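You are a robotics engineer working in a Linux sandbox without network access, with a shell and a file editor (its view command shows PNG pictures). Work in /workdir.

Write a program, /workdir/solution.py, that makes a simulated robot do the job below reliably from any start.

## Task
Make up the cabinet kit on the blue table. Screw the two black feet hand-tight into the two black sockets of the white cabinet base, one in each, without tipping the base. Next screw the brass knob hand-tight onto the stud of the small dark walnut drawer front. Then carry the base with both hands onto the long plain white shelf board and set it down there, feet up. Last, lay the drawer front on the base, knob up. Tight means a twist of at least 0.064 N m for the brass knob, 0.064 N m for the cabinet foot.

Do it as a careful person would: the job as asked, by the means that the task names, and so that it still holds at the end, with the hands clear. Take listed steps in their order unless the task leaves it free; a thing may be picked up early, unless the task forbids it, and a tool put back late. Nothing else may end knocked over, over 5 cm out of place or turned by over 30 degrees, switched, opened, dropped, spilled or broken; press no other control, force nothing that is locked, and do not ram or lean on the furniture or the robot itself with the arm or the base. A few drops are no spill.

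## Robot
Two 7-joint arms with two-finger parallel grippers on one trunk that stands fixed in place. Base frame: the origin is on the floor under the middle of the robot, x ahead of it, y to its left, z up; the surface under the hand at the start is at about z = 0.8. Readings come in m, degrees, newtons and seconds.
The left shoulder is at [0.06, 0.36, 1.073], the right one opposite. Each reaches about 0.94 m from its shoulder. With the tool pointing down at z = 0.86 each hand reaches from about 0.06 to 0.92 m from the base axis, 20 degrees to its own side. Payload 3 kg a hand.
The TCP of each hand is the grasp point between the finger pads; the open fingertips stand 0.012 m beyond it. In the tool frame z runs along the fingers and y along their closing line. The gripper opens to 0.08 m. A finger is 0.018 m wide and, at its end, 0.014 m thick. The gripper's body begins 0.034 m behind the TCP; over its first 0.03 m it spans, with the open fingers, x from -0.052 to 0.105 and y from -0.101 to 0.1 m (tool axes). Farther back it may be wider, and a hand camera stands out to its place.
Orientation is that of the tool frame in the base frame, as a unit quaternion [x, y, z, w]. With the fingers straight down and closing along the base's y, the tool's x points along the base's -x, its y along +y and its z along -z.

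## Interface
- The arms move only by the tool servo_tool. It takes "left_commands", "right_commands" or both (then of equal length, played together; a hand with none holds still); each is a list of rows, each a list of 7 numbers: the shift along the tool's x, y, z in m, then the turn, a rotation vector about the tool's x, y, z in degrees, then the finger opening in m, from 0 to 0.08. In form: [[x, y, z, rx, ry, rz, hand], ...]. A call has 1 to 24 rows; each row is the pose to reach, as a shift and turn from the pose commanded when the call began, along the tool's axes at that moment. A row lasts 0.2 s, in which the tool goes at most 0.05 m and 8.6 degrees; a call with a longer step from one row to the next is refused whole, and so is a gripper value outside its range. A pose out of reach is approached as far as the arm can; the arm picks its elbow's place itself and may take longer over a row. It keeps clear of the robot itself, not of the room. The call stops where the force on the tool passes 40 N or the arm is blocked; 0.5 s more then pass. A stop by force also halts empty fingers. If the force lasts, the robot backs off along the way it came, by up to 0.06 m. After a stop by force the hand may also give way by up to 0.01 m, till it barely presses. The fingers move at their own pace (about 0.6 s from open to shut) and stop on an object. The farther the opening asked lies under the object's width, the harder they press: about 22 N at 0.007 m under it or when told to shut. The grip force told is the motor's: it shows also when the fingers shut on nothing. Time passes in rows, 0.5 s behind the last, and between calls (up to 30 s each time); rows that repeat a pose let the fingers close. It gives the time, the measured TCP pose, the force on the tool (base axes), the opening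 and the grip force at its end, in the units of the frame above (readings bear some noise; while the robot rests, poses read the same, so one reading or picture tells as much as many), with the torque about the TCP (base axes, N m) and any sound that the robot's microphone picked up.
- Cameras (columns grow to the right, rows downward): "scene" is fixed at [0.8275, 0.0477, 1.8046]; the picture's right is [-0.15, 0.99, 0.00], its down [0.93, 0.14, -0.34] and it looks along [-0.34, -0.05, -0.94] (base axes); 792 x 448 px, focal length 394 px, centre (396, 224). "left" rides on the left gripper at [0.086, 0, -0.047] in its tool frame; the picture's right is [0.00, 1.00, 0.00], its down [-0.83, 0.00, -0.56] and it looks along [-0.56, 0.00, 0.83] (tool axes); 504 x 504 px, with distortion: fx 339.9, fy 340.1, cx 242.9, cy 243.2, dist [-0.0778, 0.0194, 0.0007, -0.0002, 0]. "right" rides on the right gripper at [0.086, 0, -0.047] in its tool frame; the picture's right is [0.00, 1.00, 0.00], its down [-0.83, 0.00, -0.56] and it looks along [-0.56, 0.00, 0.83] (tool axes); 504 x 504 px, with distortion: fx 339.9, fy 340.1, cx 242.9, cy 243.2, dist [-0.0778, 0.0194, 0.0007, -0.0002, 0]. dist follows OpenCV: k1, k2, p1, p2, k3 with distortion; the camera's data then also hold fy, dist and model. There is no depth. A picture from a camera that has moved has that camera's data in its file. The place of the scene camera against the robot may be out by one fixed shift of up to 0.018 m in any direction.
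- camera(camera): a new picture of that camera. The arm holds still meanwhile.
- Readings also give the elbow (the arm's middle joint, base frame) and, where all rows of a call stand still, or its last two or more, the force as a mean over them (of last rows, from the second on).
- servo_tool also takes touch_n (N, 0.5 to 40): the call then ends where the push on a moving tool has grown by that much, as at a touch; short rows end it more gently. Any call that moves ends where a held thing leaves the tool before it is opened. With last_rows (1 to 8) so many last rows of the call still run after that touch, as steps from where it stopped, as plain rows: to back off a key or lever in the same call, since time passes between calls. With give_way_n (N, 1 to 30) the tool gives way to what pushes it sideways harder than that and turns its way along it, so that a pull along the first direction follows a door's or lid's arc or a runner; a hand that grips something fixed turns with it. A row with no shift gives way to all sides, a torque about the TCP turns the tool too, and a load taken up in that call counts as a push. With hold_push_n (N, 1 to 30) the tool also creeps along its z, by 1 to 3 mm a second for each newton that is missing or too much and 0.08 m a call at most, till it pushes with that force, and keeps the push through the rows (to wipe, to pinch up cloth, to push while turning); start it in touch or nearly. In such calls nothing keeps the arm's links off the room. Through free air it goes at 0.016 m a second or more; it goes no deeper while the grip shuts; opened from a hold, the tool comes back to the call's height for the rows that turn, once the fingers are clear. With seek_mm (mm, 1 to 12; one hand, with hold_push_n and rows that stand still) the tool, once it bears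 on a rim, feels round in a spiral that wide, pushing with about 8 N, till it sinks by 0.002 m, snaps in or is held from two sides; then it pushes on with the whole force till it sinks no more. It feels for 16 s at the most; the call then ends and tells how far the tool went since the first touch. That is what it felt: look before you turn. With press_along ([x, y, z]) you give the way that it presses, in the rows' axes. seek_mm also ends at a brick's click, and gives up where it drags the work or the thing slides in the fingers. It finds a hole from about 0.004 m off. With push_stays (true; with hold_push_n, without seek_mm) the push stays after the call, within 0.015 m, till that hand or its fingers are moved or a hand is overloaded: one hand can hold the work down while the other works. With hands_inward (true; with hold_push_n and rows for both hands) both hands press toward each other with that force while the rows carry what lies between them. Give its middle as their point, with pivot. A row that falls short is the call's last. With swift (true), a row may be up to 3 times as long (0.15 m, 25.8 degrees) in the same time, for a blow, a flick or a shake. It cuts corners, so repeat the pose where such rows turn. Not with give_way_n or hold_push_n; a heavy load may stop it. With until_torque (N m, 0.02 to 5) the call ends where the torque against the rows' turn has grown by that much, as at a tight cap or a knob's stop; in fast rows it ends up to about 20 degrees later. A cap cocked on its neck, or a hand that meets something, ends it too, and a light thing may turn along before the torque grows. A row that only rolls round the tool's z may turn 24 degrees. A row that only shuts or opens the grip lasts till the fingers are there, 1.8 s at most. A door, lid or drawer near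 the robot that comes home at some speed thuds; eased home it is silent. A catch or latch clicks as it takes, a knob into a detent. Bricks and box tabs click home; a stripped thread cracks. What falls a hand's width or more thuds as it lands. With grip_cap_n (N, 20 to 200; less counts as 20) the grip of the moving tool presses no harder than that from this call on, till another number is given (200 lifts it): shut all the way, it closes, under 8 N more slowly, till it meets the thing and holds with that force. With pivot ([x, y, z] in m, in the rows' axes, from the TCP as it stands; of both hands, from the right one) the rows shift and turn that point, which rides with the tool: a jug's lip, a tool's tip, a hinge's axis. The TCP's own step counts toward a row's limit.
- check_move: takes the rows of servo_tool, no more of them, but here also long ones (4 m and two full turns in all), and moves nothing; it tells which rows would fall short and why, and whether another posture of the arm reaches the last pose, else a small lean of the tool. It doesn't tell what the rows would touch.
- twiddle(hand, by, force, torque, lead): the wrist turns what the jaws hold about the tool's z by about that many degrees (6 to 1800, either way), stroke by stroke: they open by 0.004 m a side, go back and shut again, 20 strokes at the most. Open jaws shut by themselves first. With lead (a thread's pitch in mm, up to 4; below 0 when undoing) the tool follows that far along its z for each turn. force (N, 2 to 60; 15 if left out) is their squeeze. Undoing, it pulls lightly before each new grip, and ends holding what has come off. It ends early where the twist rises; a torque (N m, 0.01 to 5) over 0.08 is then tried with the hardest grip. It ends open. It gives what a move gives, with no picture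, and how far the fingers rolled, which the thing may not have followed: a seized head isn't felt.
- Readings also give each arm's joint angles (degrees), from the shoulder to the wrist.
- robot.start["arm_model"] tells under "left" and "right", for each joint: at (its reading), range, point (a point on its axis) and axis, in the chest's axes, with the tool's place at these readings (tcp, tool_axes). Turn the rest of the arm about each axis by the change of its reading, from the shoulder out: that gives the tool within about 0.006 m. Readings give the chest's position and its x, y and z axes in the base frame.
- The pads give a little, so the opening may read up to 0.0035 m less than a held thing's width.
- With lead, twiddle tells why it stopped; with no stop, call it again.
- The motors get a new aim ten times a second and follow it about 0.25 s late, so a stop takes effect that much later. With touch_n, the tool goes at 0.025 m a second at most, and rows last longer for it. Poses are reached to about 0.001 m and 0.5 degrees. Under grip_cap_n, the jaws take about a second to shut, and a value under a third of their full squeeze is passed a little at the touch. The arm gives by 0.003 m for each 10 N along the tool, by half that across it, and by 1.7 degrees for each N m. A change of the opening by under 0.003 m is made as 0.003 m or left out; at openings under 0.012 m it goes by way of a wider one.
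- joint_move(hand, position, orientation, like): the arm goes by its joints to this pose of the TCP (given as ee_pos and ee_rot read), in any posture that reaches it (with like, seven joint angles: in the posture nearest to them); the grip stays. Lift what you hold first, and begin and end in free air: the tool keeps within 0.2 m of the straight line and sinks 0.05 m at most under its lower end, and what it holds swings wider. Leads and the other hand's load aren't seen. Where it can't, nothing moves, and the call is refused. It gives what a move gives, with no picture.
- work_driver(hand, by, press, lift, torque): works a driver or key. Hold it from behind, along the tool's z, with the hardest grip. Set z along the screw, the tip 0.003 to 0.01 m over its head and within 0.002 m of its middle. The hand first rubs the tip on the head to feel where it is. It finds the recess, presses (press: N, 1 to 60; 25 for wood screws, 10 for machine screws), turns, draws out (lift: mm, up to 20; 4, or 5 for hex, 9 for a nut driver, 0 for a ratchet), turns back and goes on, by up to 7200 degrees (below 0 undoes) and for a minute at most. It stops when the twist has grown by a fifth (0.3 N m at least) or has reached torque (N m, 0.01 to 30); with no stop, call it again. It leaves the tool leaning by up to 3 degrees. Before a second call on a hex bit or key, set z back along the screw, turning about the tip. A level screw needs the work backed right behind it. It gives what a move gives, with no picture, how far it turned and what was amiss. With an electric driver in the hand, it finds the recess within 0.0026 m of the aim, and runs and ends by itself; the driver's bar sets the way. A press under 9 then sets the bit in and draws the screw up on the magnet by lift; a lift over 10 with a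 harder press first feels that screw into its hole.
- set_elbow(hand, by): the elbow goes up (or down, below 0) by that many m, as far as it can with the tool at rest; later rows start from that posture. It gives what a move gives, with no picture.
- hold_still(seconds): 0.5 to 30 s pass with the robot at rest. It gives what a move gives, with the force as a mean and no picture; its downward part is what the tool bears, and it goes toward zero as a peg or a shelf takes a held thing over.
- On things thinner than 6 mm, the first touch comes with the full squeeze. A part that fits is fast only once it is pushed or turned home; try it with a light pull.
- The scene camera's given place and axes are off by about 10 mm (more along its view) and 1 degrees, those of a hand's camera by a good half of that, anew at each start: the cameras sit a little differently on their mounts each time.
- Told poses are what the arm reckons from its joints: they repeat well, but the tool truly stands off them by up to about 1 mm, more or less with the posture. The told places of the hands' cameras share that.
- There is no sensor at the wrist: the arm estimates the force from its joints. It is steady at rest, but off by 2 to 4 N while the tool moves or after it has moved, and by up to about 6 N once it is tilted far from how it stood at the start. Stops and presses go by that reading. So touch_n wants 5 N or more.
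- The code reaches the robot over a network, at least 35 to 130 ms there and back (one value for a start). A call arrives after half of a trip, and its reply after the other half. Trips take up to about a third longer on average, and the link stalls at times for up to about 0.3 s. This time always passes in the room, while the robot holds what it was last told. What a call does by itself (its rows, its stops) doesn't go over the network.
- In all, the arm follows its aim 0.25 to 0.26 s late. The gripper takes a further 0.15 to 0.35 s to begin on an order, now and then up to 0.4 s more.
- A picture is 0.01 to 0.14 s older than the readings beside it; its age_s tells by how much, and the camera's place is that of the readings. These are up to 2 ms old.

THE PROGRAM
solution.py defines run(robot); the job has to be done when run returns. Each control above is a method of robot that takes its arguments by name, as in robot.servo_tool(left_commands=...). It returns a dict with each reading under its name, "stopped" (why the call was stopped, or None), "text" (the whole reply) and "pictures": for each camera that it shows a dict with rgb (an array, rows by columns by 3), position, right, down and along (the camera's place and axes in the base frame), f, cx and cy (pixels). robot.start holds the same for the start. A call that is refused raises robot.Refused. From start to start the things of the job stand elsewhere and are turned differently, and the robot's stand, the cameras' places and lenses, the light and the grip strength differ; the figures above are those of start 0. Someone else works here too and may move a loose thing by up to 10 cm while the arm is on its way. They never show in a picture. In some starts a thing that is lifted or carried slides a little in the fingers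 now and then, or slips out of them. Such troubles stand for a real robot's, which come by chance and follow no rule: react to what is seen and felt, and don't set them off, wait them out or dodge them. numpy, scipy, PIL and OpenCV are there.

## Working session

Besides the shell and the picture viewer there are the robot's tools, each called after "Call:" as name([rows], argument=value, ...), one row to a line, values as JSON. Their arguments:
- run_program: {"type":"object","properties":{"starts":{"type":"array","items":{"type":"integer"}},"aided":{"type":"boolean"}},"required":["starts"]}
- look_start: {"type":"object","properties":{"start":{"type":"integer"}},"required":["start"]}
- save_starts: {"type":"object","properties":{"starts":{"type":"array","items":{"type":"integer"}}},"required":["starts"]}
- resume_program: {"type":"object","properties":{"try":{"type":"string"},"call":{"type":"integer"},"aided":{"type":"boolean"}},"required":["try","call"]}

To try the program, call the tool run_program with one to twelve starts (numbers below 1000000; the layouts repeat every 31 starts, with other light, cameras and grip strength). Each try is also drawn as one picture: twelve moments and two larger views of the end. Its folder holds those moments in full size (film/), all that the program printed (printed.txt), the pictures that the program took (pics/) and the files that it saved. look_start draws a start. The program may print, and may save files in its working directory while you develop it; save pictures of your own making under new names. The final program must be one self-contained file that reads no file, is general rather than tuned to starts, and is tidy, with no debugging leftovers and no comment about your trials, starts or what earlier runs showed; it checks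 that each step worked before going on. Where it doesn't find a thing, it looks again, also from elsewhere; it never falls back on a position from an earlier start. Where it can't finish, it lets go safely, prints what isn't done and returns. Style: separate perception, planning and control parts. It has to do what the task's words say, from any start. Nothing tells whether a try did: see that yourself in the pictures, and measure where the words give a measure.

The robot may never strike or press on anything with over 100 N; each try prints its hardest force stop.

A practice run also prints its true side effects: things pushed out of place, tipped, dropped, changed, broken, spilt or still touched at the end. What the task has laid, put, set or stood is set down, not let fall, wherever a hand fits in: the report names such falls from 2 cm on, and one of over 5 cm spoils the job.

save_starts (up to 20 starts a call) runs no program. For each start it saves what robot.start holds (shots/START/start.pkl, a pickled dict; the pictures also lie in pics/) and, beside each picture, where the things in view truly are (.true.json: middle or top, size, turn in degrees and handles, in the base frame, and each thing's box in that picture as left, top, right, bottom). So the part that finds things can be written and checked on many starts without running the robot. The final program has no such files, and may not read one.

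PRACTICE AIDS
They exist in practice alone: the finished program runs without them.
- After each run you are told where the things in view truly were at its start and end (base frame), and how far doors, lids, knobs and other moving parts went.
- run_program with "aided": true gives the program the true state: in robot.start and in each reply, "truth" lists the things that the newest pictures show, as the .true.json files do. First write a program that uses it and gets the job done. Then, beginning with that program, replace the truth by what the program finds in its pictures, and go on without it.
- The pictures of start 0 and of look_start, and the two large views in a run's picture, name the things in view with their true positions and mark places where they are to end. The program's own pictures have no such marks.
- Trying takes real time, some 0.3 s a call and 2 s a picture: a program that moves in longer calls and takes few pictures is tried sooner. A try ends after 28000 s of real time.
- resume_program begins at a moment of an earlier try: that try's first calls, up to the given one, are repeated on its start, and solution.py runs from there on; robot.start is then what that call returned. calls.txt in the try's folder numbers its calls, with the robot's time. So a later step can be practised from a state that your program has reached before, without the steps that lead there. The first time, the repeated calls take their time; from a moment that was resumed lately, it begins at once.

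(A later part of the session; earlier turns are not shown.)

```bash
cd /workdir && cat src/c_planning.py
```

```text
# =============================================================================
# Planning
# =============================================================================

OPEN = 0.08
DOWN = np.diag([-1.0, 1.0, -1.0])
SIDE = {"left": 1, "right": -1}
SHOULDERS = {hand: np.array([0.06, 0.36 * SIDE[hand], 1.073]) for hand in HANDS}
ROLL_LOW, ROLL_HIGH = -142, 150     # the used range of the wrist, about its middle
FINGERTIP = 0.012                   # beyond the tool point
CARRY_GAP = 0.011                   # under whatever is carried
FRONT_SAG = 0.005                   # so much more under the drawer front, whose ends may dip

SPAN = 45                           # boards are moved by at most so many cells each way
SHIFTS = np.dstack([*np.mgrid[-SPAN:SPAN + 1, -SPAN:SPAN + 1], np.zeros([2 * SPAN + 1] * 2)]) * CELL


# --- The arm and the hand ----------------------------------------------------

def tool_pose(point, yaw, lean=(0, 0, 0)):
    """The fingers point down but for the lean; at yaw 0 the camera looks ahead."""
    return Pose(np.array(point, float), turn(lean) @ turn(UP * yaw) @ DOWN)


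def wrist_of(points, axis):
    return np.asarray(points) - 0.207 * axis


def middle_yaw(hand, point):
    """The yaw at which the last joint is in the middle of its range."""
    return heading(point - SHOULDERS[hand]) - 45 * SIDE[hand]


def roll_of(hand, tool):
    yaw = heading(-turn(-lean_of(-tool.axis)) @ tool.R[:, 0])
    return wrap(yaw - middle_yaw(hand, wrist_of(tool.p, tool.axis)))


def state_of(hand, tool, joint_roll=0.0):
    """Place, yaw and lean in one row; the yaw on the winding nearest to the last joint's roll."""
    roll = joint_roll + wrap(roll_of(hand, tool) - joint_roll)
    yaw = middle_yaw(hand, wrist_of(tool.p, tool.axis)) + roll
    return np.hstack([tool.p, yaw, lean_of(-tool.axis)])


def pose_of(state):
    return tool_pose(state[:3], state[3], state[4:])


def states_between(first, last, shift, angle):
    """Even steps of at most this shift and angle, without the first state."""
    change = last - first
    steps = max(np.linalg.norm(change[:3]) / shift,
                (abs(change[3]) + np.linalg.norm(change[4:])) / angle)
    return np.linspace(first, last, int(steps) + 2)[1:]


def spare_reach(hand, points, axis=-UP):
    """How far tool points lie inside the arm's reach, between folded and stretched."""
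    wrist = wrist_of(points, axis) - SHOULDERS[hand]
    along = np.sum(wrist * axis, axis=-1)
    across = np.sqrt(np.sum(wrist ** 2, axis=-1) - along ** 2)
    span = np.hypot(across - 0.088, along)
    return np.minimum(0.705 - span, span - 0.24)


def reaches(hand, tool):
    return spare_reach(hand, tool.p, tool.axis) > 0 and ROLL_LOW < roll_of(hand, tool) < ROLL_HIGH


def fingertips(opening):
    ys = [side * (opening / 2 + y) for side in (-1, 1) for y in (0, 0.014)]
    return np.array(list(product((-0.009, 0.009), ys, [FINGERTIP])))


@cache
def hand_points(opening):
    """Points on the underside of the hand and the wrist, in the tool frame."""
    fingers = product((-0.011, 0.011), (-opening / 2 - 0.026, opening / 2 + 0.026), [-0.025])
    body = product((-0.028, 0.028), np.linspace(-0.102, 0.102, 13), (-0.034, -0.1))
    camera = product(np.linspace(0.04, 0.105, 5), (-0.016, 0.016), [-0.03])
    box = product([-0.052], (-0.016, 0.016), (-0.04, -0.08))
    wrist = [radius * direction(angle) - back * UP for angle in range(0, 360, 20)
             for radius, back in ((0.06, 0.1), (0.06, 0.14), (0.1, 0.16), (0.14, 0.2))]
    return np.array([*fingertips(opening), *fingers, *body, *camera, *box, *wrist])


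def clears(heights, points):
    return bool(np.all(points[:, 2] > heights[map_index(points)]))


class Surroundings:
    """A map of heights with its things widened by a few margins."""

    def __init__(self, heights):
        self.widened = [grown(heights, cells) for cells in (1, 3, 5)]

    def freedom(self, points):
        """How many of the margins the points keep: 0 if they would touch something."""
        return sum(clears(heights, points) for heights in self.widened)


def shortfall(value, wanted):
    return np.maximum(wanted - value, 0)


def cheapest(options):
    """The plan of the (cost, plan) pair that costs least; None if there is none."""
    return min(options, key=lambda option: option[0], default=(None, None))[1]


# --- Looking -----------------------------------------------------------------

def stations(places):
    """Pairs of tool poses, from the left hand's (x, y, z, yaw, pitch) and its mirror image."""
    return [{hand: tool_pose((x, side * y - 0.02, z), side * yaw, pitch * direction(side * yaw + 90))
             for hand, side in SIDE.items()} for x, y, z, yaw, pitch in places]


SURVEY = stations([(0.5, 0.22, 1.22, 0, 34), (0.67, 0.22, 1.16, 0, 18), (0.68, 0.26, 1.15, -90, 20)])
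SECOND_SURVEY = stations([(0.74, 0.2, 1.08, -50, 5), (0.62, 0.4, 1.15, 10, 10),
                          (0.48, 0.22, 1.12, -100, 10)])
PARKED, = stations([(0.5, 0.42, 1.08, 0, 0)])
PADS_IN_VIEW = 0.045    # the opening at which a camera best sees its own finger pads


# --- Taking, carrying and setting down with one hand --------------------------

APPROACH = 0.055        # the hand stops this far short of a grasp, to look
TOPPLING = 105          # a part that is let go with this tilt settles on its side


def head_grasps(hand, part, pose):
    """Tool poses that hold a part's head along its axis, those with the longest stroke first."""
    head = part.head_of(pose)
    return [tool_pose(head, middle_yaw(hand, head) + roll, lean_of(pose.axis))
            for roll in range(ROLL_HIGH - 5, ROLL_LOW, -10)]


def grasp_freedom(around, hand, part, grasp):
    if not (reaches(hand, grasp) and reaches(hand, grasp.shifted(-APPROACH * grasp.axis))):
        return 0
    return around.freedom(grasp.apply(hand_points(part.opening)))


def plan_grasp(scene, part, pose):
    """How the part's own hand takes it from straight above; None if it can't."""
    if pose.tilt > 1:
        return None
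    around = Surroundings(scene.relief(pose))
    options = [(-grasp_freedom(around, part.hand, part, grasp), grasp)
               for grasp in head_grasps(part.hand, part, pose)]
    return cheapest(option for option in options if option[0] < 0)


def plan_pairing(scene, board):
    """Which loose part goes on which seat next: (seat, the part's pose, whether it stands there)."""
    part, options = board.part, []
    for seat, pose in product(scene.free_seats(board), scene.loose[part]):
        place = scene.seat(board, seat).p
        on_seat = apart(place, pose.p) < 0.006 and pose.tilt < 1
        cost = (-10 * on_seat - 3 * (pose.tilt > 1) + (plan_grasp(scene, part, pose) is None)
                - spare_reach(part.hand, place) - spare_reach(part.hand, pose.p))
        options.append((cost, (seat, pose, on_seat)))
    return cheapest(options)


def upright(held, point, yaw):
    """The tool pose that holds a part on a point, upright as far as a picture can tell."""
    lean = lean_of(tool_pose(point, yaw).R @ held.axis)
    noticeable = np.radians(np.linalg.norm(lean)) * held.p[2] > 0.0013
    tool = tool_pose(point, yaw, -lean * noticeable)
    return tool.shifted(-tool.R @ held.p)


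def leaning_grasps(part, pose, any_way):
    """Tool poses that close across the head and lean about that line: a level diameter, or any line."""
    yaws = range(0, 360, 20) if any_way else heading(pose.axis) + np.array([0, 180])
    floor = pose.apply(vertices_of(part.shape))[:, 2].min() + 0.004
    for yaw, lean, rise in product(yaws, range(-50, 51, 10 if any_way else 5), (0, part.width / 7)):
        grasp = tool_pose(part.head_of(pose), yaw, lean * direction(yaw + 90))
        yield grasp.shifted(UP * max(floor - grasp.apply(fingertips(0))[:, 2].min(), rise))


def free_spots(scene, part, pose, radius=0.04):
    """Places with bare table all round where a part is easily taken again, the best first."""
    spots = MAP_XY[::6, ::6].reshape(-1, 2)
    spots = np.column_stack([spots, np.full(len(spots), TABLE_Z)])
    room = room_map(scene.relief(pose))[map_index(spots)]
    reach = spare_reach(part.hand, spots + UP * part.head)
    cost = apart(spots, pose.p) + 3 * shortfall(room, radius + 0.05) + 3 * shortfall(reach, 0.07)
    return [spots[k] for k in np.argsort(cost) if room[k] > radius and reach[k] > 0.03][:12]


def placed(part, rotation, spot, spin=0):
    return Pose(spot - UP * (vertices_of(part.shape) @ rotation[2]).min(), turn(UP * spin) @ rotation)


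def tilting_grasps(around, part, pose, tilt):
    """Yield (hand, grasp, its freedom, the part's new rotation) for ways to get its tilt down to this."""
    swing = max(pose.tilt - tilt, 0)
    grasps = leaning_grasps(part, pose, pose.on_end or (part is KNOB and not swing))
    for grasp, angle in product(grasps, {swing, -swing}):
        tilted = placed(part, turn(angle * grasp.R[:, 1]) @ pose.R, ORIGIN.p)
        release = tilted @ pose.inverse() @ grasp
        lowest = release.apply(hand_points(part.opening))[:, 2].min()
        if tilted.tilt < tilt + 1 and release.tilt > 121 and lowest > 0:
            for hand in HANDS:
                if freedom := grasp_freedom(around, hand, part, grasp):
                    yield hand, grasp, freedom, tilted.R


def plan_moving(around, part, pose, grasps, spot, spins):
    """The best of some ways to put a part on a spot: (hand, grasp, release)."""
    options = []
    for (hand, grasp, freedom, rotation), spin in product(grasps, spins):
        release = placed(part, rotation, spot, spin) @ pose.inverse() @ grasp
        if later := grasp_freedom(around, hand, part, release):
            rolls = np.array([roll_of(hand, grasp), roll_of(hand, release)])
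            cost = (1000 * grasp.p[2] - min(grasp.tilt, release.tilt) - 8 * (freedom + later)
                    + 0.08 * np.ptp(rolls) + shortfall(115, np.abs(rolls)).sum() + 10 * (hand != part.hand))
            options.append((cost, (hand, grasp, release)))
    return cheapest(options)


def plan_standing_up(scene, part, pose):
    """How to stand a part on a free spot within reach: (hand, grasp, release).

    One that is upside down is first laid on its side; one too hemmed in to be tilted is first put clear.
    """
    around, spots = Surroundings(scene.relief(pose)), free_spots(scene, part, pose)
    tilt = TOPPLING if pose.tilt > TOPPLING else part.righting
    for at_once in (True, False):
        grasps = list(tilting_grasps(around, part, pose, tilt if at_once else 180))
        for spot in spots if grasps else []:
            spins = [spin for spin in range(-180, 180, 20)
                     if at_once or any(tilting_grasps(around, part, placed(part, pose.R, spot, spin), tilt))]
            if plan := plan_moving(around, part, pose, grasps, spot, spins):
                return plan
    return None


def plan_route(heights, hand, start, goal, load, facing=0.0):
    """Tool poses from over start to over goal that keep a load just clear of all that it passes.

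    load holds the points of the hand and of what it carries, in the tool frame. The route is
    straight or bends once, on a circle round the goal; one of the bends tried lies toward facing.
    """
    heights, options = grown(heights, 2), []
    first, last = state_of(hand, start), state_of(hand, goal)
    bends = [np.hstack([goal.p + radius * direction(facing + angle), end[3:]]) for radius, angle, end
             in product((0.08, 0.15, 0.22, 0.3), range(0, 360, 20), (first, last))]
    for bend in [(first + last) / 2] + bends:
        states = np.vstack([first, states_between(first, bend, 0.014, 7),
                            states_between(bend, last, 0.014, 7)])
        rotations = turn(states[:, 4:]) @ turn(states[:, 3:4] * UP) @ DOWN
        points = states[:, None, :3] + load @ rotations.transpose(0, 2, 1)
        states[:, 2] += (heights[map_index(points)] - points[..., 2]).max(axis=1) + CARRY_GAP
        states[:, 2] = ndimage.maximum_filter1d(states[:, 2], 5)
        reach = spare_reach(hand, states[:, :3], rotations[:, :, 2])
        cost = states[:, 2].max() + 0.0004 * len(states) + shortfall(reach, 0).sum()
        options.append((cost, states))
    return [pose_of(state) for state in cheapest(options)]


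def load_of(shape, held, opening):
    """Points on the undersides of the hand and of what it holds, in the tool frame."""
    undersides = [piece.points[::3] * [1, 1, 0] + UP * piece.vertices[:, 2].min() for piece in shape]
    return np.vstack([hand_points(opening), held.apply(np.vstack(undersides))])


def plan_laying(scene):
    """How to lay the drawer front between the feet, across their line: (hand, grasp, release)."""
    front, base = scene.poses[FRONT], scene.poses[BASE]
    around, options = Surroundings(scene.relief(front)), []
    knob = scene.seat(FRONT, 0)
    grasps = [(hand, grasp) for hand in HANDS for grasp in head_grasps(hand, KNOB, knob)]
    for (hand, grasp), across in product(grasps, (-90, 90)):
        release = base @ Pose(UP * BASE_SIZE[2], turn(UP * across)) @ front.inverse() @ grasp
        freedom = grasp_freedom(around, hand, KNOB, grasp)
        if freedom and reaches(hand, release):
            past_feet = abs(abs(wrap(release.yaw - base.yaw, 180)) - 40)
            rolling = abs(roll_of(hand, release) - roll_of(hand, grasp))
            cramped = shortfall(spare_reach(hand, release.p), 0.04)
            if past_feet < 12:
                options.append((past_feet - 8 * freedom + 0.03 * rolling + 300 * cramped,
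                                (hand, grasp, release)))
    return cheapest(options)


def plan_putting_aside(scene):
    """How to put the drawer front on the bare table: (hand, grasp, release)."""
    front, hand = scene.poses[FRONT], KNOB.hand
    around, options = Surroundings(scene.relief(front)), []
    grasps = head_grasps(hand, KNOB, scene.seat(FRONT, 0))
    for spot, grasp in product(free_spots(scene, KNOB, front, 0.11), grasps):
        release = level_pose(spot, TABLE_Z, front.yaw) @ front.inverse() @ grasp
        if freedom := min(grasp_freedom(around, hand, KNOB, tool) for tool in (grasp, release)):
            options.append((-freedom, (hand, grasp, release)))
    return cheapest(options)


# --- Carrying the base with both hands ----------------------------------------

CORNER_ANGLE = 55       # between the base's length and the way that a hand faces its corner
CORNER_HEIGHT = 0.017   # of the tool points over the base's underside
CORNER_PLAY = 0.008     # between fingers and base while the hands come down
DIAGONALS = (1, -1)


def corner_grips(base, diagonal, play=CORNER_PLAY):
    """The tool poses in which the open fingers straddle two opposite corners of the base."""
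    outward = direction(CORNER_ANGLE)
    corner = BASE_SIZE / 2 - OPEN / 2 * outward[[1, 0, 2]] + 0.009 * outward + play
    corner = at_height(corner, CORNER_HEIGHT) * [1, diagonal, 1]
    grip = tool_pose(corner, 180 + diagonal * CORNER_ANGLE)
    grips = [base @ grip, base @ grip.turned(UP * 180, np.zeros(3))]
    return dict(zip(HANDS, sorted(grips, key=lambda tool: -tool.p[1])))


CORNER_SPAN = apart(*[tool.p for tool in corner_grips(ORIGIN, 1, 0).values()])


@cache
def plan_shelf_places(shelf):
    """For the diagonals that suit the arms best: where they put the base, as near the middle as they can."""
    options = []
    lengthwise = level_pose(shelf.p, shelf.p[2] + SHELF_SIZE[2], shelf.yaw)
    for along, across, spin in product(np.arange(-0.1, 0.101, 0.01), np.arange(-0.04, 0.041, 0.01),
                                       (-8, 0, 8)):
        place = lengthwise @ Pose(np.array([along, across, 0]), turn(UP * spin))
        for diagonal in DIAGONALS if SHELF.inset(shelf, BASE.rim(place)).min() > 0.009 else []:
            reach = min(spare_reach(hand, tool.p) for hand, tool in corner_grips(place, diagonal).items())
            cost = 8 * shortfall(reach, 0.025) + abs(along) + 3 * abs(across) + 0.01 * abs(spin)
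            options.append((cost, diagonal, place))
    options.sort(key=lambda option: -option[0])
    return {diagonal: place for cost, diagonal, place in options if cost < options[-1][0] + 0.03}


def corner_slack(room, base, diagonal, shifts):
    """How much reach and finger room a corner grip has to spare, with the base shifted."""
    slacks = []
    for hand, tool in corner_grips(base, diagonal).items():
        tips = tool.apply(fingertips(OPEN)) + shifts[..., None, :]
        slacks += [spare_reach(hand, tool.p + shifts), 2 * (room[map_index(tips)].min(axis=-1) - CELL)]
    return np.min(slacks, axis=0)


def plan_carry(scene):
    """Which corners to take the base by, and where to put it: (diagonal, pose)."""
    base, room = scene.poses[BASE], room_around(scene, BASE)
    return cheapest((-corner_slack(room, base, diagonal, np.zeros(3)), (diagonal, place))
                    for diagonal, place in plan_shelf_places(scene.poses[SHELF]).items())


def poses_between(first, last, shift, angle):
    change = difference(last, first)
    count = int(max(np.linalg.norm(change[:3]) / shift, np.linalg.norm(change[3:]) / angle)) + 1
    return [stepped(first, change * (k + 1) / count) for k in range(count)]


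def plan_flight(scene, place):
    """The poses of the base in short stages: up, across just clear of all that it passes, and down."""
    base = scene.poses[BASE]
    place = level_pose(place.p, place.p[2], base.yaw + wrap(place.yaw - base.yaw, 180))
    heights = grown(scene.relief(base), 4)
    passed = max(heights[map_index(BASE.rim(pose))].max() for pose in poses_between(base, place, 0.01, 3))
    lifted = level_pose(base.p, min(passed, TABLE_Z + CLUTTER_HEIGHT) + 0.02, base.yaw)
    stages = [base, lifted, place.at(lifted.p[2]), place.shifted(0.003 * UP), place.shifted(-0.002 * UP)]
    return sum((poses_between(first, last, shift, 6)
                for first, last, shift in zip(stages, stages[1:], (0.02, 0.05, 0.012, 0.012))), [base])


# --- Bringing a board to where it can be worked on -----------------------------

WANTED_SLACK = 0.03


def room_map(heights, floor=TABLE_Z):
    """Each cell's distance from what stands higher than the floor; negative inside it."""
    taken = heights > floor + 0.005
    return CELL * (ndimage.distance_transform_edt(~taken) - ndimage.distance_transform_edt(taken))


def room_around(scene, board):
    """The room map for a board; loose parts that rest on it go with it."""
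    pose = scene.poses[board]
    riders = [loose for poses in scene.loose.values() for loose in poses
              if board.inset(pose, loose.p) > 0]
    return room_map(scene.relief(pose, *riders, under=pose.p[2] + 0.04), pose.p[2])


def room_by_shift(room, points):
    """The least room at a set of points, for each of the SHIFTS."""
    padded, size = np.pad(room, SPAN), 2 * SPAN + 1
    return np.min([padded[i:i + size, j:j + size] for i, j in zip(*map_index(points))], axis=0)


def joint_slack(scene, board, pose):
    """For each of the SHIFTS, how well a board's edges keep off the table's joint, where they catch."""
    corners = pose.apply(np.array(list(product((-0.5, 0.5), (-0.5, 0.5), [0]))) * board.size)
    distances = np.sort([room_by_shift(scene.from_joint, [corner]) for corner in corners], axis=0)
    return 2 * (distances[1] - 0.021)


def slack_by_shift(scene, board, pose, room):
    """For each of the SHIFTS, the margin by which the work still due on a board can be done there."""
    slacks = []
    if scene.free_seats(board):
        part = board.part
        heads = [pose.apply(board.seats[seat] + UP * part.head) + SHIFTS
                 for seat in scene.free_seats(board)]
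        slacks.append(np.max([spare_reach(part.hand, head) for head in heads], axis=0) - 0.012)
        if board is FRONT:
            slacks += [apart(heads[0], foot) - 0.148 for foot in scene.poses[BASE].apply(SOCKETS)]
            slacks.append(joint_slack(scene, board, pose))
    if board is BASE and scene.fitted[BASE]:
        shelf = scene.poses[SHELF]
        diagonals = plan_shelf_places(shelf) if abs(wrap(pose.yaw - shelf.yaw, 180)) < 45 else []
        slacks.append(np.max([corner_slack(room, pose, diagonal, SHIFTS) for diagonal in diagonals]
                             + [np.full(SHIFTS.shape[:2], -0.1)], axis=0))
    return np.min(slacks, axis=0)


def is_workable(scene, board):
    return slack_by_shift(scene, board, scene.poses[board], room_around(scene, board))[SPAN, SPAN] > 0


def end_cost(scene, board, pose, room):
    """For each of the SHIFTS, how bad a place it is for a board: cramped, or across the table's joint."""
    slack, rim = slack_by_shift(scene, board, pose, room), board.rim(pose)
    return (2000 * shortfall(slack, 0.008) + 200 * shortfall(slack, WANTED_SLACK)
            + 100 * shortfall(room_by_shift(room, rim), 0.035)
            + 80 * shortfall(room_by_shift(scene.from_joint, rim), 0.015))


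def plan_drag(scene, board):
    """The straight shift that best brings a board to where it is workable: (cost, shift)."""
    pose, room = scene.poses[board], room_around(scene, board)
    rim_room = room_by_shift(room, board.rim(pose))
    cost = end_cost(scene, board, pose, room) + 20 * np.linalg.norm(SHIFTS, axis=-1)
    for share in np.linspace(0.05, 1, 20):
        on_the_way = sample(rim_room, SPAN + share * SHIFTS[..., 1::-1] / CELL)
        cost += (shortfall(on_the_way, min(rim_room[SPAN, SPAN], 0.016)) / 0.008) ** 2
    return cost.min(), SHIFTS.reshape(-1, 3)[cost.argmin()]


def plan_press(scene, board, shift):
    """How shut fingertips bear on a board to drag it by a shift: (hand, tool pose)."""
    pose, options = scene.poses[board], []
    around, way = Surroundings(scene.relief()), direction(heading(shift))
    middle = pose.apply(UP * board.size[2])
    spots = [middle + ahead * way for ahead in (0.025, 0.05, 0.08)]
    for hand, spot, lean, roll in product(HANDS, spots, (12, 20, 28, 36), (0, 90, -90)):
        outward = heading(spot - SHOULDERS[hand])
        tool = tool_pose(np.zeros(3), outward + roll, lean * direction(outward - 90))
        tips = tool.apply(fingertips(0))
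        tool = tool.shifted(spot - tips[tips[:, 2] < tips[:, 2].min() + 1e-4].mean(axis=0))
        points = tool.apply(hand_points(0)) + UP * 0.002
        freedom = around.freedom(points)
        if (freedom and board.inset(pose, spot) > 0.015
                and reaches(hand, tool) and reaches(hand, tool.shifted(shift))):
            cramped = shortfall(spare_reach(hand, tool.p, tool.axis), 0.03)
            options.append((lean - 5 * freedom + 500 * cramped + 0.1 * abs(roll), (hand, tool)))
    return cheapest(options)


def plan_swing(scene, seat):
    """How to swing the base to where it is workable by a fitted foot: (cost, poses of the base).

    Every step turns the base clockwise and shifts it by one cell at most, so that the twist on
    the foot always tightens it. Room is left for the base to lag as the foot creeps in the fingers.
    """
    start, room = scene.poses[BASE], room_around(scene, BASE)
    costs = np.full(SHIFTS.shape[:2], 1e9)
    costs[SPAN, SPAN] = 0
    moves = np.array(list(product((0, -1, 1), repeat=2)))
    layers, options = [], []
    for angle in range(3, 200, 3):
        pose = start.turned(-UP * angle, start.p)
        arrivals = np.array([np.roll(costs, move, (0, 1)) + 0.03 * np.abs(move).sum() for move in moves])
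        head = pose.apply(SOCKETS[seat] + UP * FOOT.head)
        rims = np.vstack([BASE.rim(pose.turned(UP * lag, head)) for lag in (0, min(angle / 5, 18))])
        costs = (arrivals.min(axis=0) + 0.05
                 + (shortfall(spare_reach(FOOT.hand, head + SHIFTS), 0.01) / 0.004) ** 2
                 + (shortfall(room_by_shift(room, rims), 0.02) / 0.012) ** 2)
        costs[[0, -1]] = costs[:, [0, -1]] = 1e9
        layers.append((pose, arrivals.argmin(axis=0)))
        askew = abs(wrap(pose.yaw - scene.poses[SHELF].yaw, 180))
        if askew < 38:
            total = costs + end_cost(scene, BASE, pose, room) + 0.04 * askew
            options.append((total.min(), len(layers), np.unravel_index(total.argmin(), total.shape)))
    cost, count, cell = min(options)
    poses = []
    for pose, came_by in reversed(layers[:count]):
        poses.insert(0, pose.shifted(SHIFTS[cell]))
        cell = tuple(cell - moves[came_by[cell]])
    return cost, poses
```

```bash
cd /workdir && cat src/d_control.py
```

```text
# =============================================================================
# Control
# =============================================================================

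class Arms:
    """The robot's controls, spoken to in poses of the base frame."""

    ROWS, ROW_SHIFT, ROW_TURN = 24, 0.042, 7.4
    SAFE_Z = 0.97       # a tool at this height passes over everything on the table
    HANDS_APART = 0.33  # hands that keep so far apart sideways may move at once
    TOUCH, GUARD, DRAG_PUSH = 6, 10, 10

    def __init__(self, robot):
        self.robot = robot
        self.readings = dict(robot.start)
        self.opening = {hand: OPEN for hand in HANDS}
        self.cameras = {hand: Camera() for hand in HANDS}

    # --- Readings ------------------------------------------------------------

    def tool(self, hand):
        rotation = Rotation.from_quat(self.readings[f"{hand}_ee_rot"]).as_matrix()
        return Pose(np.array(self.readings[f"{hand}_ee_pos"]), rotation)

    def width(self, hand):
        return self.readings[f"{hand}_gripper_width"]

    def twist(self, hand):
        return self.readings[f"{hand}_wrist_torque"][2]

    def roll(self, hand):
        """How far the last joint stands anticlockwise from the middle of its range."""
        middle = np.mean(self.robot.start["arm_model"][hand]["range"][6])
        return SIDE[hand] * (self.readings[f"{hand}_joint angles"][6] - middle)

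    def span(self):
        return np.linalg.norm(self.tool("left").p - self.tool("right").p)

    def is_shut(self, hand):
        return self.width(hand) < 0.01

    def holds(self, hand, part):
        return self.opening[hand] == 0 and abs(self.width(hand) - part.width + 0.002) < 0.005

    def look(self, hand):
        picture = self.robot.camera(camera=hand)["pictures"][hand]
        return View(picture, self.cameras[hand], self.tool(hand), self.width(hand))

    # --- Moves through free air ----------------------------------------------

    def servo(self, rows, **options):
        """Play rows of (shift, turn) in each hand's axes; returns whether a touch ended them."""
        commands = {f"{hand}_commands": [[*map(float, row), self.opening[hand]] for row in own]
                    for hand, own in rows.items()}
        try:
            self.readings.update(self.robot.servo_tool(**commands, **options))
        except self.robot.Refused as refusal:
            raise Setback(f"a move was refused: {refusal}") from refusal
        stopped = self.readings["stopped"]
        if stopped and ("touch_n" not in options or "left the tool" in stopped):
            raise Setback(stopped)
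        return bool(stopped)

    def grip(self, hand, opening):
        self.opening[hand] = float(opening)
        self.servo({hand: np.zeros((1, 6))})

    def path(self, hand, goals, step):
        """Poses a row apart, in straight lines through the goals and within the wrist's range."""
        roll = self.roll(hand)
        states = [state_of(hand, self.tool(hand), roll)]
        for goal in goals:
            roll = states[-1][3] - middle_yaw(hand, states[-1][:3])
            states += [*states_between(states[-1], state_of(hand, goal, np.clip(roll, -25, 25)),
                                       step, self.ROW_TURN)]
        return [pose_of(state) for state in states[1:]]

    def follow(self, goals, step, **options):
        """Take each hand through its goals; returns whether a touch ended that."""
        paths = {hand: self.path(hand, own, step) for hand, own in goals.items()}
        length = max(map(len, paths.values()))
        paths = {hand: path + path[-1:] * (length - len(path)) for hand, path in paths.items()}
        for first in range(0, length, self.ROWS):
            rows = {hand: [difference(self.tool(hand).inverse() @ pose, ORIGIN)
                           for pose in path[first:first + self.ROWS]] for hand, path in paths.items()}
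            if self.servo(rows, **options):
                return True
        return False

    def is_at(self, hand, goal):
        miss = difference(self.tool(hand), goal)
        return np.linalg.norm(miss[:3]) < 0.004 and np.linalg.norm(miss[3:]) < 2.5

    def move_all(self, goals, step=ROW_SHIFT, **options):
        """Like follow, but the hands have to arrive; a near miss is made up for once."""
        for _ in range(2):
            if self.follow(goals, step, **options):
                raise Setback("a hand met something on its way")
            if all(self.is_at(hand, own[-1]) for hand, own in goals.items()):
                return
            if any(apart(self.tool(hand).p, own[-1].p) > 0.03 for hand, own in goals.items()):
                break
            goals = {hand: own[-1:] for hand, own in goals.items()}
        raise Setback("a hand fell short of its goal")

    def move(self, hand, *goals, step=ROW_SHIFT):
        self.move_all({hand: goals}, step)

    def travel(self, goals):
        """Take both empty hands to their goals by way of the free air above the table.

        Where their ways come close, the hand that makes room goes first.
        """
        routes, offsets = {}, {}
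        for hand, goal in goals.items():
            ends = [pose.at(max(pose.p[2], self.SAFE_Z)) for pose in (self.tool(hand), goal)]
            routes[hand] = [*ends, goal]
            offsets[hand] = [SIDE[hand] * pose.p[1] for pose in ends]
        if sum(map(min, offsets.values())) > self.HANDS_APART:
            self.move_all(routes)
        else:
            for hand in sorted(routes, key=lambda hand: offsets[hand][0] - offsets[hand][1]):
                self.move(hand, *routes[hand])

    # --- Moves in touch ------------------------------------------------------

    def approach(self, goals):
        """Go slowly to goals that lie close to things, and stop at any touch."""
        self.move_all({hand: [goal] for hand, goal in goals.items()}, 0.005, touch_n=self.GUARD)

    def touch_down(self, hand, z):
        """Sink till something is met, which should be at tool height z; returns how much higher."""
        if not self.follow({hand: [self.tool(hand).at(z - 0.008)]}, 0.002, touch_n=self.TOUCH):
            raise Setback(f"the {hand} hand met nothing under it")
        return self.tool(hand).p[2] - z

    def screw(self, hand, held, angle, push):
        """Turn a held part clockwise about its own axis, pressing along it."""
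        calls = int(angle / (self.ROWS * self.ROW_TURN)) + 1
        count = max(int(angle / calls / self.ROW_TURN) + 1, 3)
        rows = [difference(ORIGIN.turned(-held.axis * step, held.p), ORIGIN)
                for step in np.linspace(0, angle / calls, count + 1)[1:]]
        for _ in range(calls):
            self.servo({hand: rows}, hold_push_n=push, press_along=(-held.axis).tolist())

    def drag(self, hand, shift):
        """Press down on what the fingertips touch and slide it over the table."""
        press = dict(hold_push_n=self.DRAG_PUSH, press_along=(-UP @ self.tool(hand).R).tolist())
        self.servo({hand: np.zeros((3, 6))}, **press)
        self.follow({hand: [self.tool(hand).shifted(shift)]}, 0.008, **press)

    def bear(self, before, after, count, squeeze):
        """Press the hands toward each other while they go as one from some poses to others."""
        places = {hand: self.tool(hand).p for hand in HANDS}
        middle = np.mean(list(places.values()), axis=0)
        shift = np.mean([tool.p for tool in after.values()], axis=0) - middle
        shares, rows = np.linspace(0, 1, count + 1)[1:, None], {}
        for hand, tool in before.items():
            spin = difference(after[hand], tool)[3:]
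            shift[2] = after[hand].p[2] - Pose(places[hand]).turned(spin, middle).p[2]
            rows[hand] = shares * np.hstack([shift @ tool.R, spin @ tool.R])
        pivot = (middle - places["right"]) @ before["right"].R
        self.servo(rows, hold_push_n=squeeze, hands_inward=True, pivot=pivot.tolist())
```

```bash
cd /workdir && cat src/e_job.py
```

```text
# =============================================================================
# The job
# =============================================================================

MAX_ROUNDS, MAX_STAGES = 30, 40
MISREADINGS = (ArithmeticError, LookupError, ValueError, cv2.error)     # from pictures that make no sense
STAGE = 4               # poses of a route between two looks at the load
HOVER = 0.013           # of a part over its seat, while both are looked at
CARRYING_SQUEEZE = 24
LANDING_SQUEEZE = 11    # lets the fingers slide on the base once the shelf bears it
SEARCH = [(0, 0), (2, 0), (-2, 0), (0, 2), (0, -2), (2, 2), (-2, -2), (2, -2), (-2, 2), (4, 0), (-4, 0)]


@dataclass
class Load:
    """What a hand holds by a part's head: the part itself, or the drawer front by its knob."""
    hand: str
    part: Part
    shape: list
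    home: Pose          # where the scene has it
    grasp: Pose         # where the tool took it
    held: Pose = None   # in the tool frame
    hanging: bool = False

    @property
    def is_front(self):
        return self.shape is not self.part.shape

    def has_slid(self, earlier):
        """Whether it takes up other room in the hand than it did earlier."""
        now, then = (pose.apply(vertices_of(self.shape)) for pose in (self.held, earlier))
        return max(np.abs(end(now, axis=0) - end(then, axis=0)).max() for end in (np.min, np.max)) > 0.004


def required(plan, purpose):
    if plan is None:
        raise Setback(f"there is no way to {purpose}")
    return plan


class Job:
    def __init__(self, robot):
        self.arms, self.scene = Arms(robot), Scene()
        self.load = None
        self.doubtful = []      # the (board, seat) pairs whose part may have worked loose

    def steps_left(self):
        """What is still to do, in the task's order, as (words, action) pairs."""
        scene, steps = self.scene, []
        for board in (BASE, FRONT):
            words = f"a {board.part.name} of the {board.name}"
            steps += [(f"screw in {words}", partial(self.fit_part, board))] * len(scene.free_seats(board))
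            steps += [(f"tighten {words}", partial(self.retighten, *doubt))
                      for doubt in self.doubtful if doubt[0] is board and scene.poses[board].tilt < 1]
        if not scene.lies_on(BASE, SHELF):
            steps.append(("carry the base onto the shelf", self.carry_base))
        if not scene.lies_on(FRONT, BASE):
            steps.append(("lay the drawer front on the base", partial(self.move_front, plan_laying)))
        return steps

    # --- Looking -------------------------------------------------------------

    def survey(self, thorough):
        """Find the whole kit with both hand cameras; look from more sides if a thing is missing."""
        arms, views = self.arms, []
        for tour in [SURVEY + SECOND_SURVEY] if thorough else [SURVEY, SECOND_SURVEY]:
            for station in tour:
                arms.opening = {hand: OPEN if arms.cameras[hand].placed else PADS_IN_VIEW for hand in HANDS}
                arms.travel(station)
                views += [arms.look(hand) for hand in HANDS]
            missing = read_scene(views, self.scene)
            if not missing:
                return
        raise Setback("not found: " + ", ".join(thing.name for thing in missing))

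    def follow_board(self, board, guesses):
        """Measure anew the board whose part is in the hand; returns its clockwise turn."""
        load, before = self.load, self.scene.poses[board]
        view = self.arms.look(load.hand)
        view = view.without([(load.shape, view.tool @ load.held)])
        self.scene.poses[board] = find_again([view], board.name, self.scene.shape(board), guesses)
        return wrap(before.yaw - self.scene.poses[board].yaw)

    # --- Handling with one hand ----------------------------------------------

    def take(self, hand, part, shape, pose, grasp):
        """Grip a thing by a part's head, after a close look at it."""
        arms = self.arms
        arms.opening[hand] = part.opening
        arms.travel({**PARKED, hand: grasp.shifted(-APPROACH * grasp.axis)})
        play = UPRIGHT if shape is part.shape and pose.on_end else LEVEL
        seen = find_again([arms.look(hand)], part.name, shape, [pose], play)
        grasp = seen @ pose.inverse() @ grasp
        arms.approach({hand: grasp})
        self.load = Load(hand, part, shape, pose, grasp)
        self.close_fingers(grasp, seen)

    def take_fitted(self, board, seat):
        part, pose = board.part, self.scene.seat(board, seat)
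        self.take(part.hand, part, part.shape, pose, head_grasps(part.hand, part, pose)[0])

    def close_fingers(self, grasp, pose):
        arms, load = self.arms, self.load
        arms.grip(load.hand, 0)
        if not arms.holds(load.hand, load.part):
            raise Setback(f"the fingers missed the {load.part.name}")
        load.held = Pose(arms.tool(load.hand).p, grasp.R).inverse() @ pose

    def lift(self):
        """Lift a loose part just clear, and see that it has come along."""
        arms, load = self.arms, self.load
        load.hanging = True
        arms.move(load.hand, arms.tool(load.hand).shifted(UP * CARRY_GAP), step=0.006)
        self.measure_held()

    def measure_held(self):
        """Look how the load sits in the fingers; returns the view."""
        load = self.load
        view = self.arms.look(load.hand)
        load.held = (find_hanging(view, load.shape, load.held) if load.is_front
                     else find_held(view, load.part, load.held))
        if load.held.tilt < 160:
            raise Setback(f"the {load.part.name} is askew in the fingers")
        return view

    def route_to(self, goal, facing=0.0):
        load = self.load
        points = load_of(load.shape, load.held.shifted(UP * FRONT_SAG * load.is_front), load.part.width)
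        return plan_route(self.scene.relief(load.home), load.hand, self.arms.tool(load.hand), goal,
                          points, facing)

    def carry(self, route):
        self.load.hanging = True
        self.arms.move(self.load.hand, *route, step=0.02)

    def bring(self, goal, facing=0.0):
        """Carry the load till the tool is over the goal, with a look at it after every stage.

        If it slides in the fingers, goal and route are made to allow for that; returns the goal.
        """
        load = self.load
        planned, route = load.held, self.route_to(goal, facing)
        for _ in range(MAX_STAGES):
            self.carry(route[:STAGE])
            self.measure_held()
            route = route[STAGE:]
            if load.has_slid(planned):
                goal = goal.shifted(-goal.R @ (load.held @ planned.inverse()).p)
                planned, route = load.held, self.route_to(goal, facing)
            if not route:
                return goal
        raise Setback(f"the {load.part.name} keeps sliding in the fingers")

    def set_down(self, goal):
        if self.arms.touch_down(self.load.hand, goal.p[2]) > 0.011:
            raise Setback("something is in the way of setting it down")
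        self.release()

    def release(self):
        load, self.load = self.load, None
        if not self.arms.is_shut(load.hand):
            self.arms.grip(load.hand, load.part.opening)
        tool = self.arms.tool(load.hand)
        self.arms.move(load.hand, tool.shifted(-APPROACH * tool.axis), step=0.02)

    def let_go(self):
        """Put what still hangs in a hand back where it was, and open the hand."""
        load = self.load
        if load and load.hanging and not self.arms.is_shut(load.hand):
            with suppress(Setback):
                self.carry(self.route_to(load.grasp))
            with suppress(Setback):
                self.arms.touch_down(load.hand, load.grasp.p[2])
        if load:
            with suppress(Setback):
                self.release()

    # --- Screwing ------------------------------------------------------------

    def fit_part(self, board):
        """Screw one loose part home, or first put the board or the part within the hand's reach."""
        scene, part = self.scene, board.part
        seat, pose, on_seat = plan_pairing(scene, board)
        if pose.tilt < 1 and not on_seat and not is_workable(scene, board):
            return self.arrange(board)
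        grasp = plan_grasp(scene, part, pose)
        if grasp is None:
            return self.stand_up(part, pose)
        self.take(part.hand, part, part.shape, pose, grasp)
        if not (on_seat and self.is_attached(board, seat)):
            self.mate(board, seat)
            self.wind(board, seat, THREAD_TURN - 70, 5)
            self.wind(board, seat, 64, part.seat_push)
        self.tighten(board, seat)
        scene.fitted[board].append(seat)
        return self.release()

    def stand_up(self, part, pose):
        hand, grasp, release = required(plan_standing_up(self.scene, part, pose), f"take the {part.name}")
        self.take(hand, part, part.shape, pose, grasp)
        self.carry(self.route_to(release))
        self.set_down(release)

    def sight_seat(self, board, seat, yaw):
        """Hold the part upright beside its seat and measure both in one picture; returns the seat."""
        arms, load, part = self.arms, self.load, board.part
        beside = self.scene.seat(board, seat).p + part.stand_off * direction(yaw) + UP * HOVER
        self.lift()
        self.bring(upright(load.held, beside, yaw))
        for _ in range(4):
            arms.move(load.hand, upright(load.held, beside, yaw), step=0.01)
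            assumed = load.held
            view = self.measure_held()
            if np.linalg.norm(load.held.p - assumed.p) < 0.003:
                return find_seat(view.without([(part.shape, view.tool @ load.held)]), self.scene, board, seat)
        raise Setback(f"the {part.name} keeps sliding in the fingers")

    def mate(self, board, seat):
        """Set the held part on its seat so that the thread takes it; it then stands a thread higher."""
        arms, load, part = self.arms, self.load, board.part
        yaw = middle_yaw(load.hand, self.scene.seat(board, seat).p) + ROLL_HIGH - 5
        for offset in SEARCH:
            target = self.sight_seat(board, seat, yaw) + turn(UP * yaw)[:, :2] @ offset / 1000
            goal = upright(load.held, target, yaw)
            arms.move(load.hand, goal.shifted(UP * HOVER), step=0.01)
            height = arms.touch_down(load.hand, goal.p[2])
            load.hanging = False
            if abs(height - part.travel) < 0.0012 or self.is_attached(board, seat):
                load.held = goal.inverse() @ Pose(part.head_of(goal @ load.held) - UP * part.head)
                return
        raise Setback(f"the thread does not take the {part.name}")

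    def is_attached(self, board, seat):
        """Whether the seat comes along when the part that stands on it is nudged sideways."""
        load, pose = self.load, self.scene.poses[board]
        nudge = 0.012 * direction(heading(SHOULDERS[load.hand] - pose.p))
        tool = self.arms.tool(load.hand).shifted(nudge)
        self.arms.move(load.hand, tool, step=0.003)
        self.follow_board(board, [pose, pose.shifted(nudge)])
        return apart(self.scene.seat(board, seat).p, tool.apply(load.held.p)) < 0.0045

    def wind(self, board, seat, angle, push):
        """Turn the held part clockwise, with a new grip whenever the wrist is at its end."""
        arms, load = self.arms, self.load
        while angle > 0:
            tool = arms.tool(load.hand)
            if roll_of(load.hand, tool) - ROLL_LOW < min(angle, 30):
                pose = level_pose(tool.apply(load.held.p), self.scene.seat(board, seat).p[2] + 0.001)
                grasp = head_grasps(load.hand, load.part, pose)[0]
                arms.grip(load.hand, load.part.opening)
                arms.move(load.hand, tool.shifted(UP * 0.007), grasp.shifted(UP * 0.004), grasp)
                self.close_fingers(grasp, pose)
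            stroke = min(angle, roll_of(load.hand, arms.tool(load.hand)) - ROLL_LOW)
            arms.screw(load.hand, load.held, stroke, push)
            angle -= stroke

    def tighten(self, board, seat):
        """Turn on in small steps till the twist takes the board along, or the arm feels it."""
        self.follow_board(board, turned_with(self.scene, board, seat, -28, 21))
        for angle in [7] * 8 + [14] * 40:
            self.wind(board, seat, angle, board.part.seat_push)
            turned = self.follow_board(board, turned_with(self.scene, board, seat, 0, angle))
            twist = self.arms.twist(self.load.hand)
            if turned > 2.5 or twist > 0.55:
                sign = f"the {board.name} turns along" if turned > 2.5 else f"the arm feels {twist:.1f} N m"
                print(f"The {board.part.name} is tight: {sign}.")
                return
        if not self.is_attached(board, seat):
            raise Setback(f"the {board.part.name} does not get tight")

    def retighten(self, board, seat):
        self.take_fitted(board, seat)
        self.doubtful.remove((board, seat))
        self.tighten(board, seat)
        self.release()

    # --- Moving the boards ---------------------------------------------------

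    def arrange(self, board):
        """Slide a board over the table to where it can be worked on."""
        scene, options = self.scene, []
        cost, shift = plan_drag(scene, board)
        press = plan_press(scene, board, shift)
        if press and shift.any():
            options.append((cost, partial(self.drag, board, *press, shift)))
        for seat in scene.fitted[BASE] if board is BASE else []:
            cost, poses = plan_swing(scene, seat)
            options.append((cost, partial(self.swing, seat, poses)))
        required(cheapest(options), f"slide the {board.name} within reach")()

    def drag(self, board, hand, press, shift):
        arms = self.arms
        arms.opening[hand] = 0.0
        arms.travel({**PARKED, hand: press.shifted(UP * APPROACH)})
        find_again([arms.look(hand)], board.name, self.scene.shape(board), [self.scene.poses[board]])
        arms.approach({hand: press.shifted(UP * 0.01)})
        if arms.touch_down(hand, press.p[2]) > 0.005:
            raise Setback(f"something lies on the {board.name}")
        arms.drag(hand, shift)

    def swing(self, seat, poses):
        self.take_fitted(BASE, seat)
        hold = self.scene.poses[BASE].inverse() @ self.load.grasp
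        self.doubtful.append((BASE, seat))
        self.arms.follow({FOOT.hand: [pose @ hold for pose in poses]}, 0.01)
        self.scene.poses[BASE] = poses[-1]
        self.tighten(BASE, seat)
        self.doubtful.remove((BASE, seat))
        self.release()

    def carry_base(self):
        """Clamp two opposite corners of the base between the hands and carry it onto the shelf."""
        arms, scene = self.arms, self.scene
        if scene.poses[FRONT].p[2] > TABLE_Z + 0.004:
            return self.move_front(plan_putting_aside)
        if not is_workable(scene, BASE):
            return self.arrange(BASE)
        diagonal, place = plan_carry(scene)
        arms.opening = {hand: OPEN for hand in HANDS}
        arms.travel(corner_grips(scene.poses[BASE].shifted(UP * 0.115), diagonal))
        views = [arms.look(hand) for hand in HANDS]
        base = scene.poses[BASE] = find_again(views, BASE.name, scene.shape(BASE), [scene.poses[BASE]])
        arms.approach(corner_grips(base.shifted(UP * 0.1), diagonal))
        arms.approach(corner_grips(base, diagonal))
        grips = [corner_grips(pose, diagonal, 0) for pose in plan_flight(scene, place)]
        arms.follow({hand: [tool] for hand, tool in corner_grips(base, diagonal, 0.003).items()}, 0.003)
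        try:
            for before, after in zip(grips[:1] + grips, grips):
                squeeze = LANDING_SQUEEZE if after is grips[-1] else CARRYING_SQUEEZE
                arms.bear(before, after, 8 if before is after else 4, squeeze)
                if abs(arms.span() - CORNER_SPAN) > 0.009:
                    self.doubtful = [(BASE, seat) for seat in scene.fitted[BASE]]
                    raise Setback("the base is not between the hands")
        finally:
            self.spread_hands()

    def spread_hands(self):
        way = (CORNER_SPAN - self.arms.span()) / 2 + 0.02
        tools = {hand: self.arms.tool(hand) for hand in HANDS}
        self.arms.follow({hand: [tool.shifted(way * tool.R[:, 0])] for hand, tool in tools.items()}, 0.004)

    def move_front(self, planner):
        scene = self.scene
        hand, grasp, release = required(planner(scene), "move the drawer front")
        self.take(hand, KNOB, scene.shape(FRONT), scene.poses[FRONT], grasp)
        self.set_down(self.bring(release, facing=scene.poses[BASE].yaw + 90))


def run(robot):
    """Look at the table, do the next step that is due, and so on till none is left."""
    job, setbacks_in_a_row = Job(robot), 0
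    for _ in range(MAX_ROUNDS):
        try:
            job.survey(thorough=setbacks_in_a_row > 1)
            if not job.steps_left():
                break
            words, action = job.steps_left()[0]
            print(f"Next: {words}.")
            action()
            setbacks_in_a_row = 0
        except (Setback, *MISREADINGS) as setback:
            print(f"Setback: {setback}")
            setbacks_in_a_row += 1
            job.let_go()
    with suppress(Setback):
        job.arms.travel(PARKED)
    left = [words for words, _ in job.steps_left()]
    print("Not done: " + "; ".join(left) + "." if left else "The job is done.")
```

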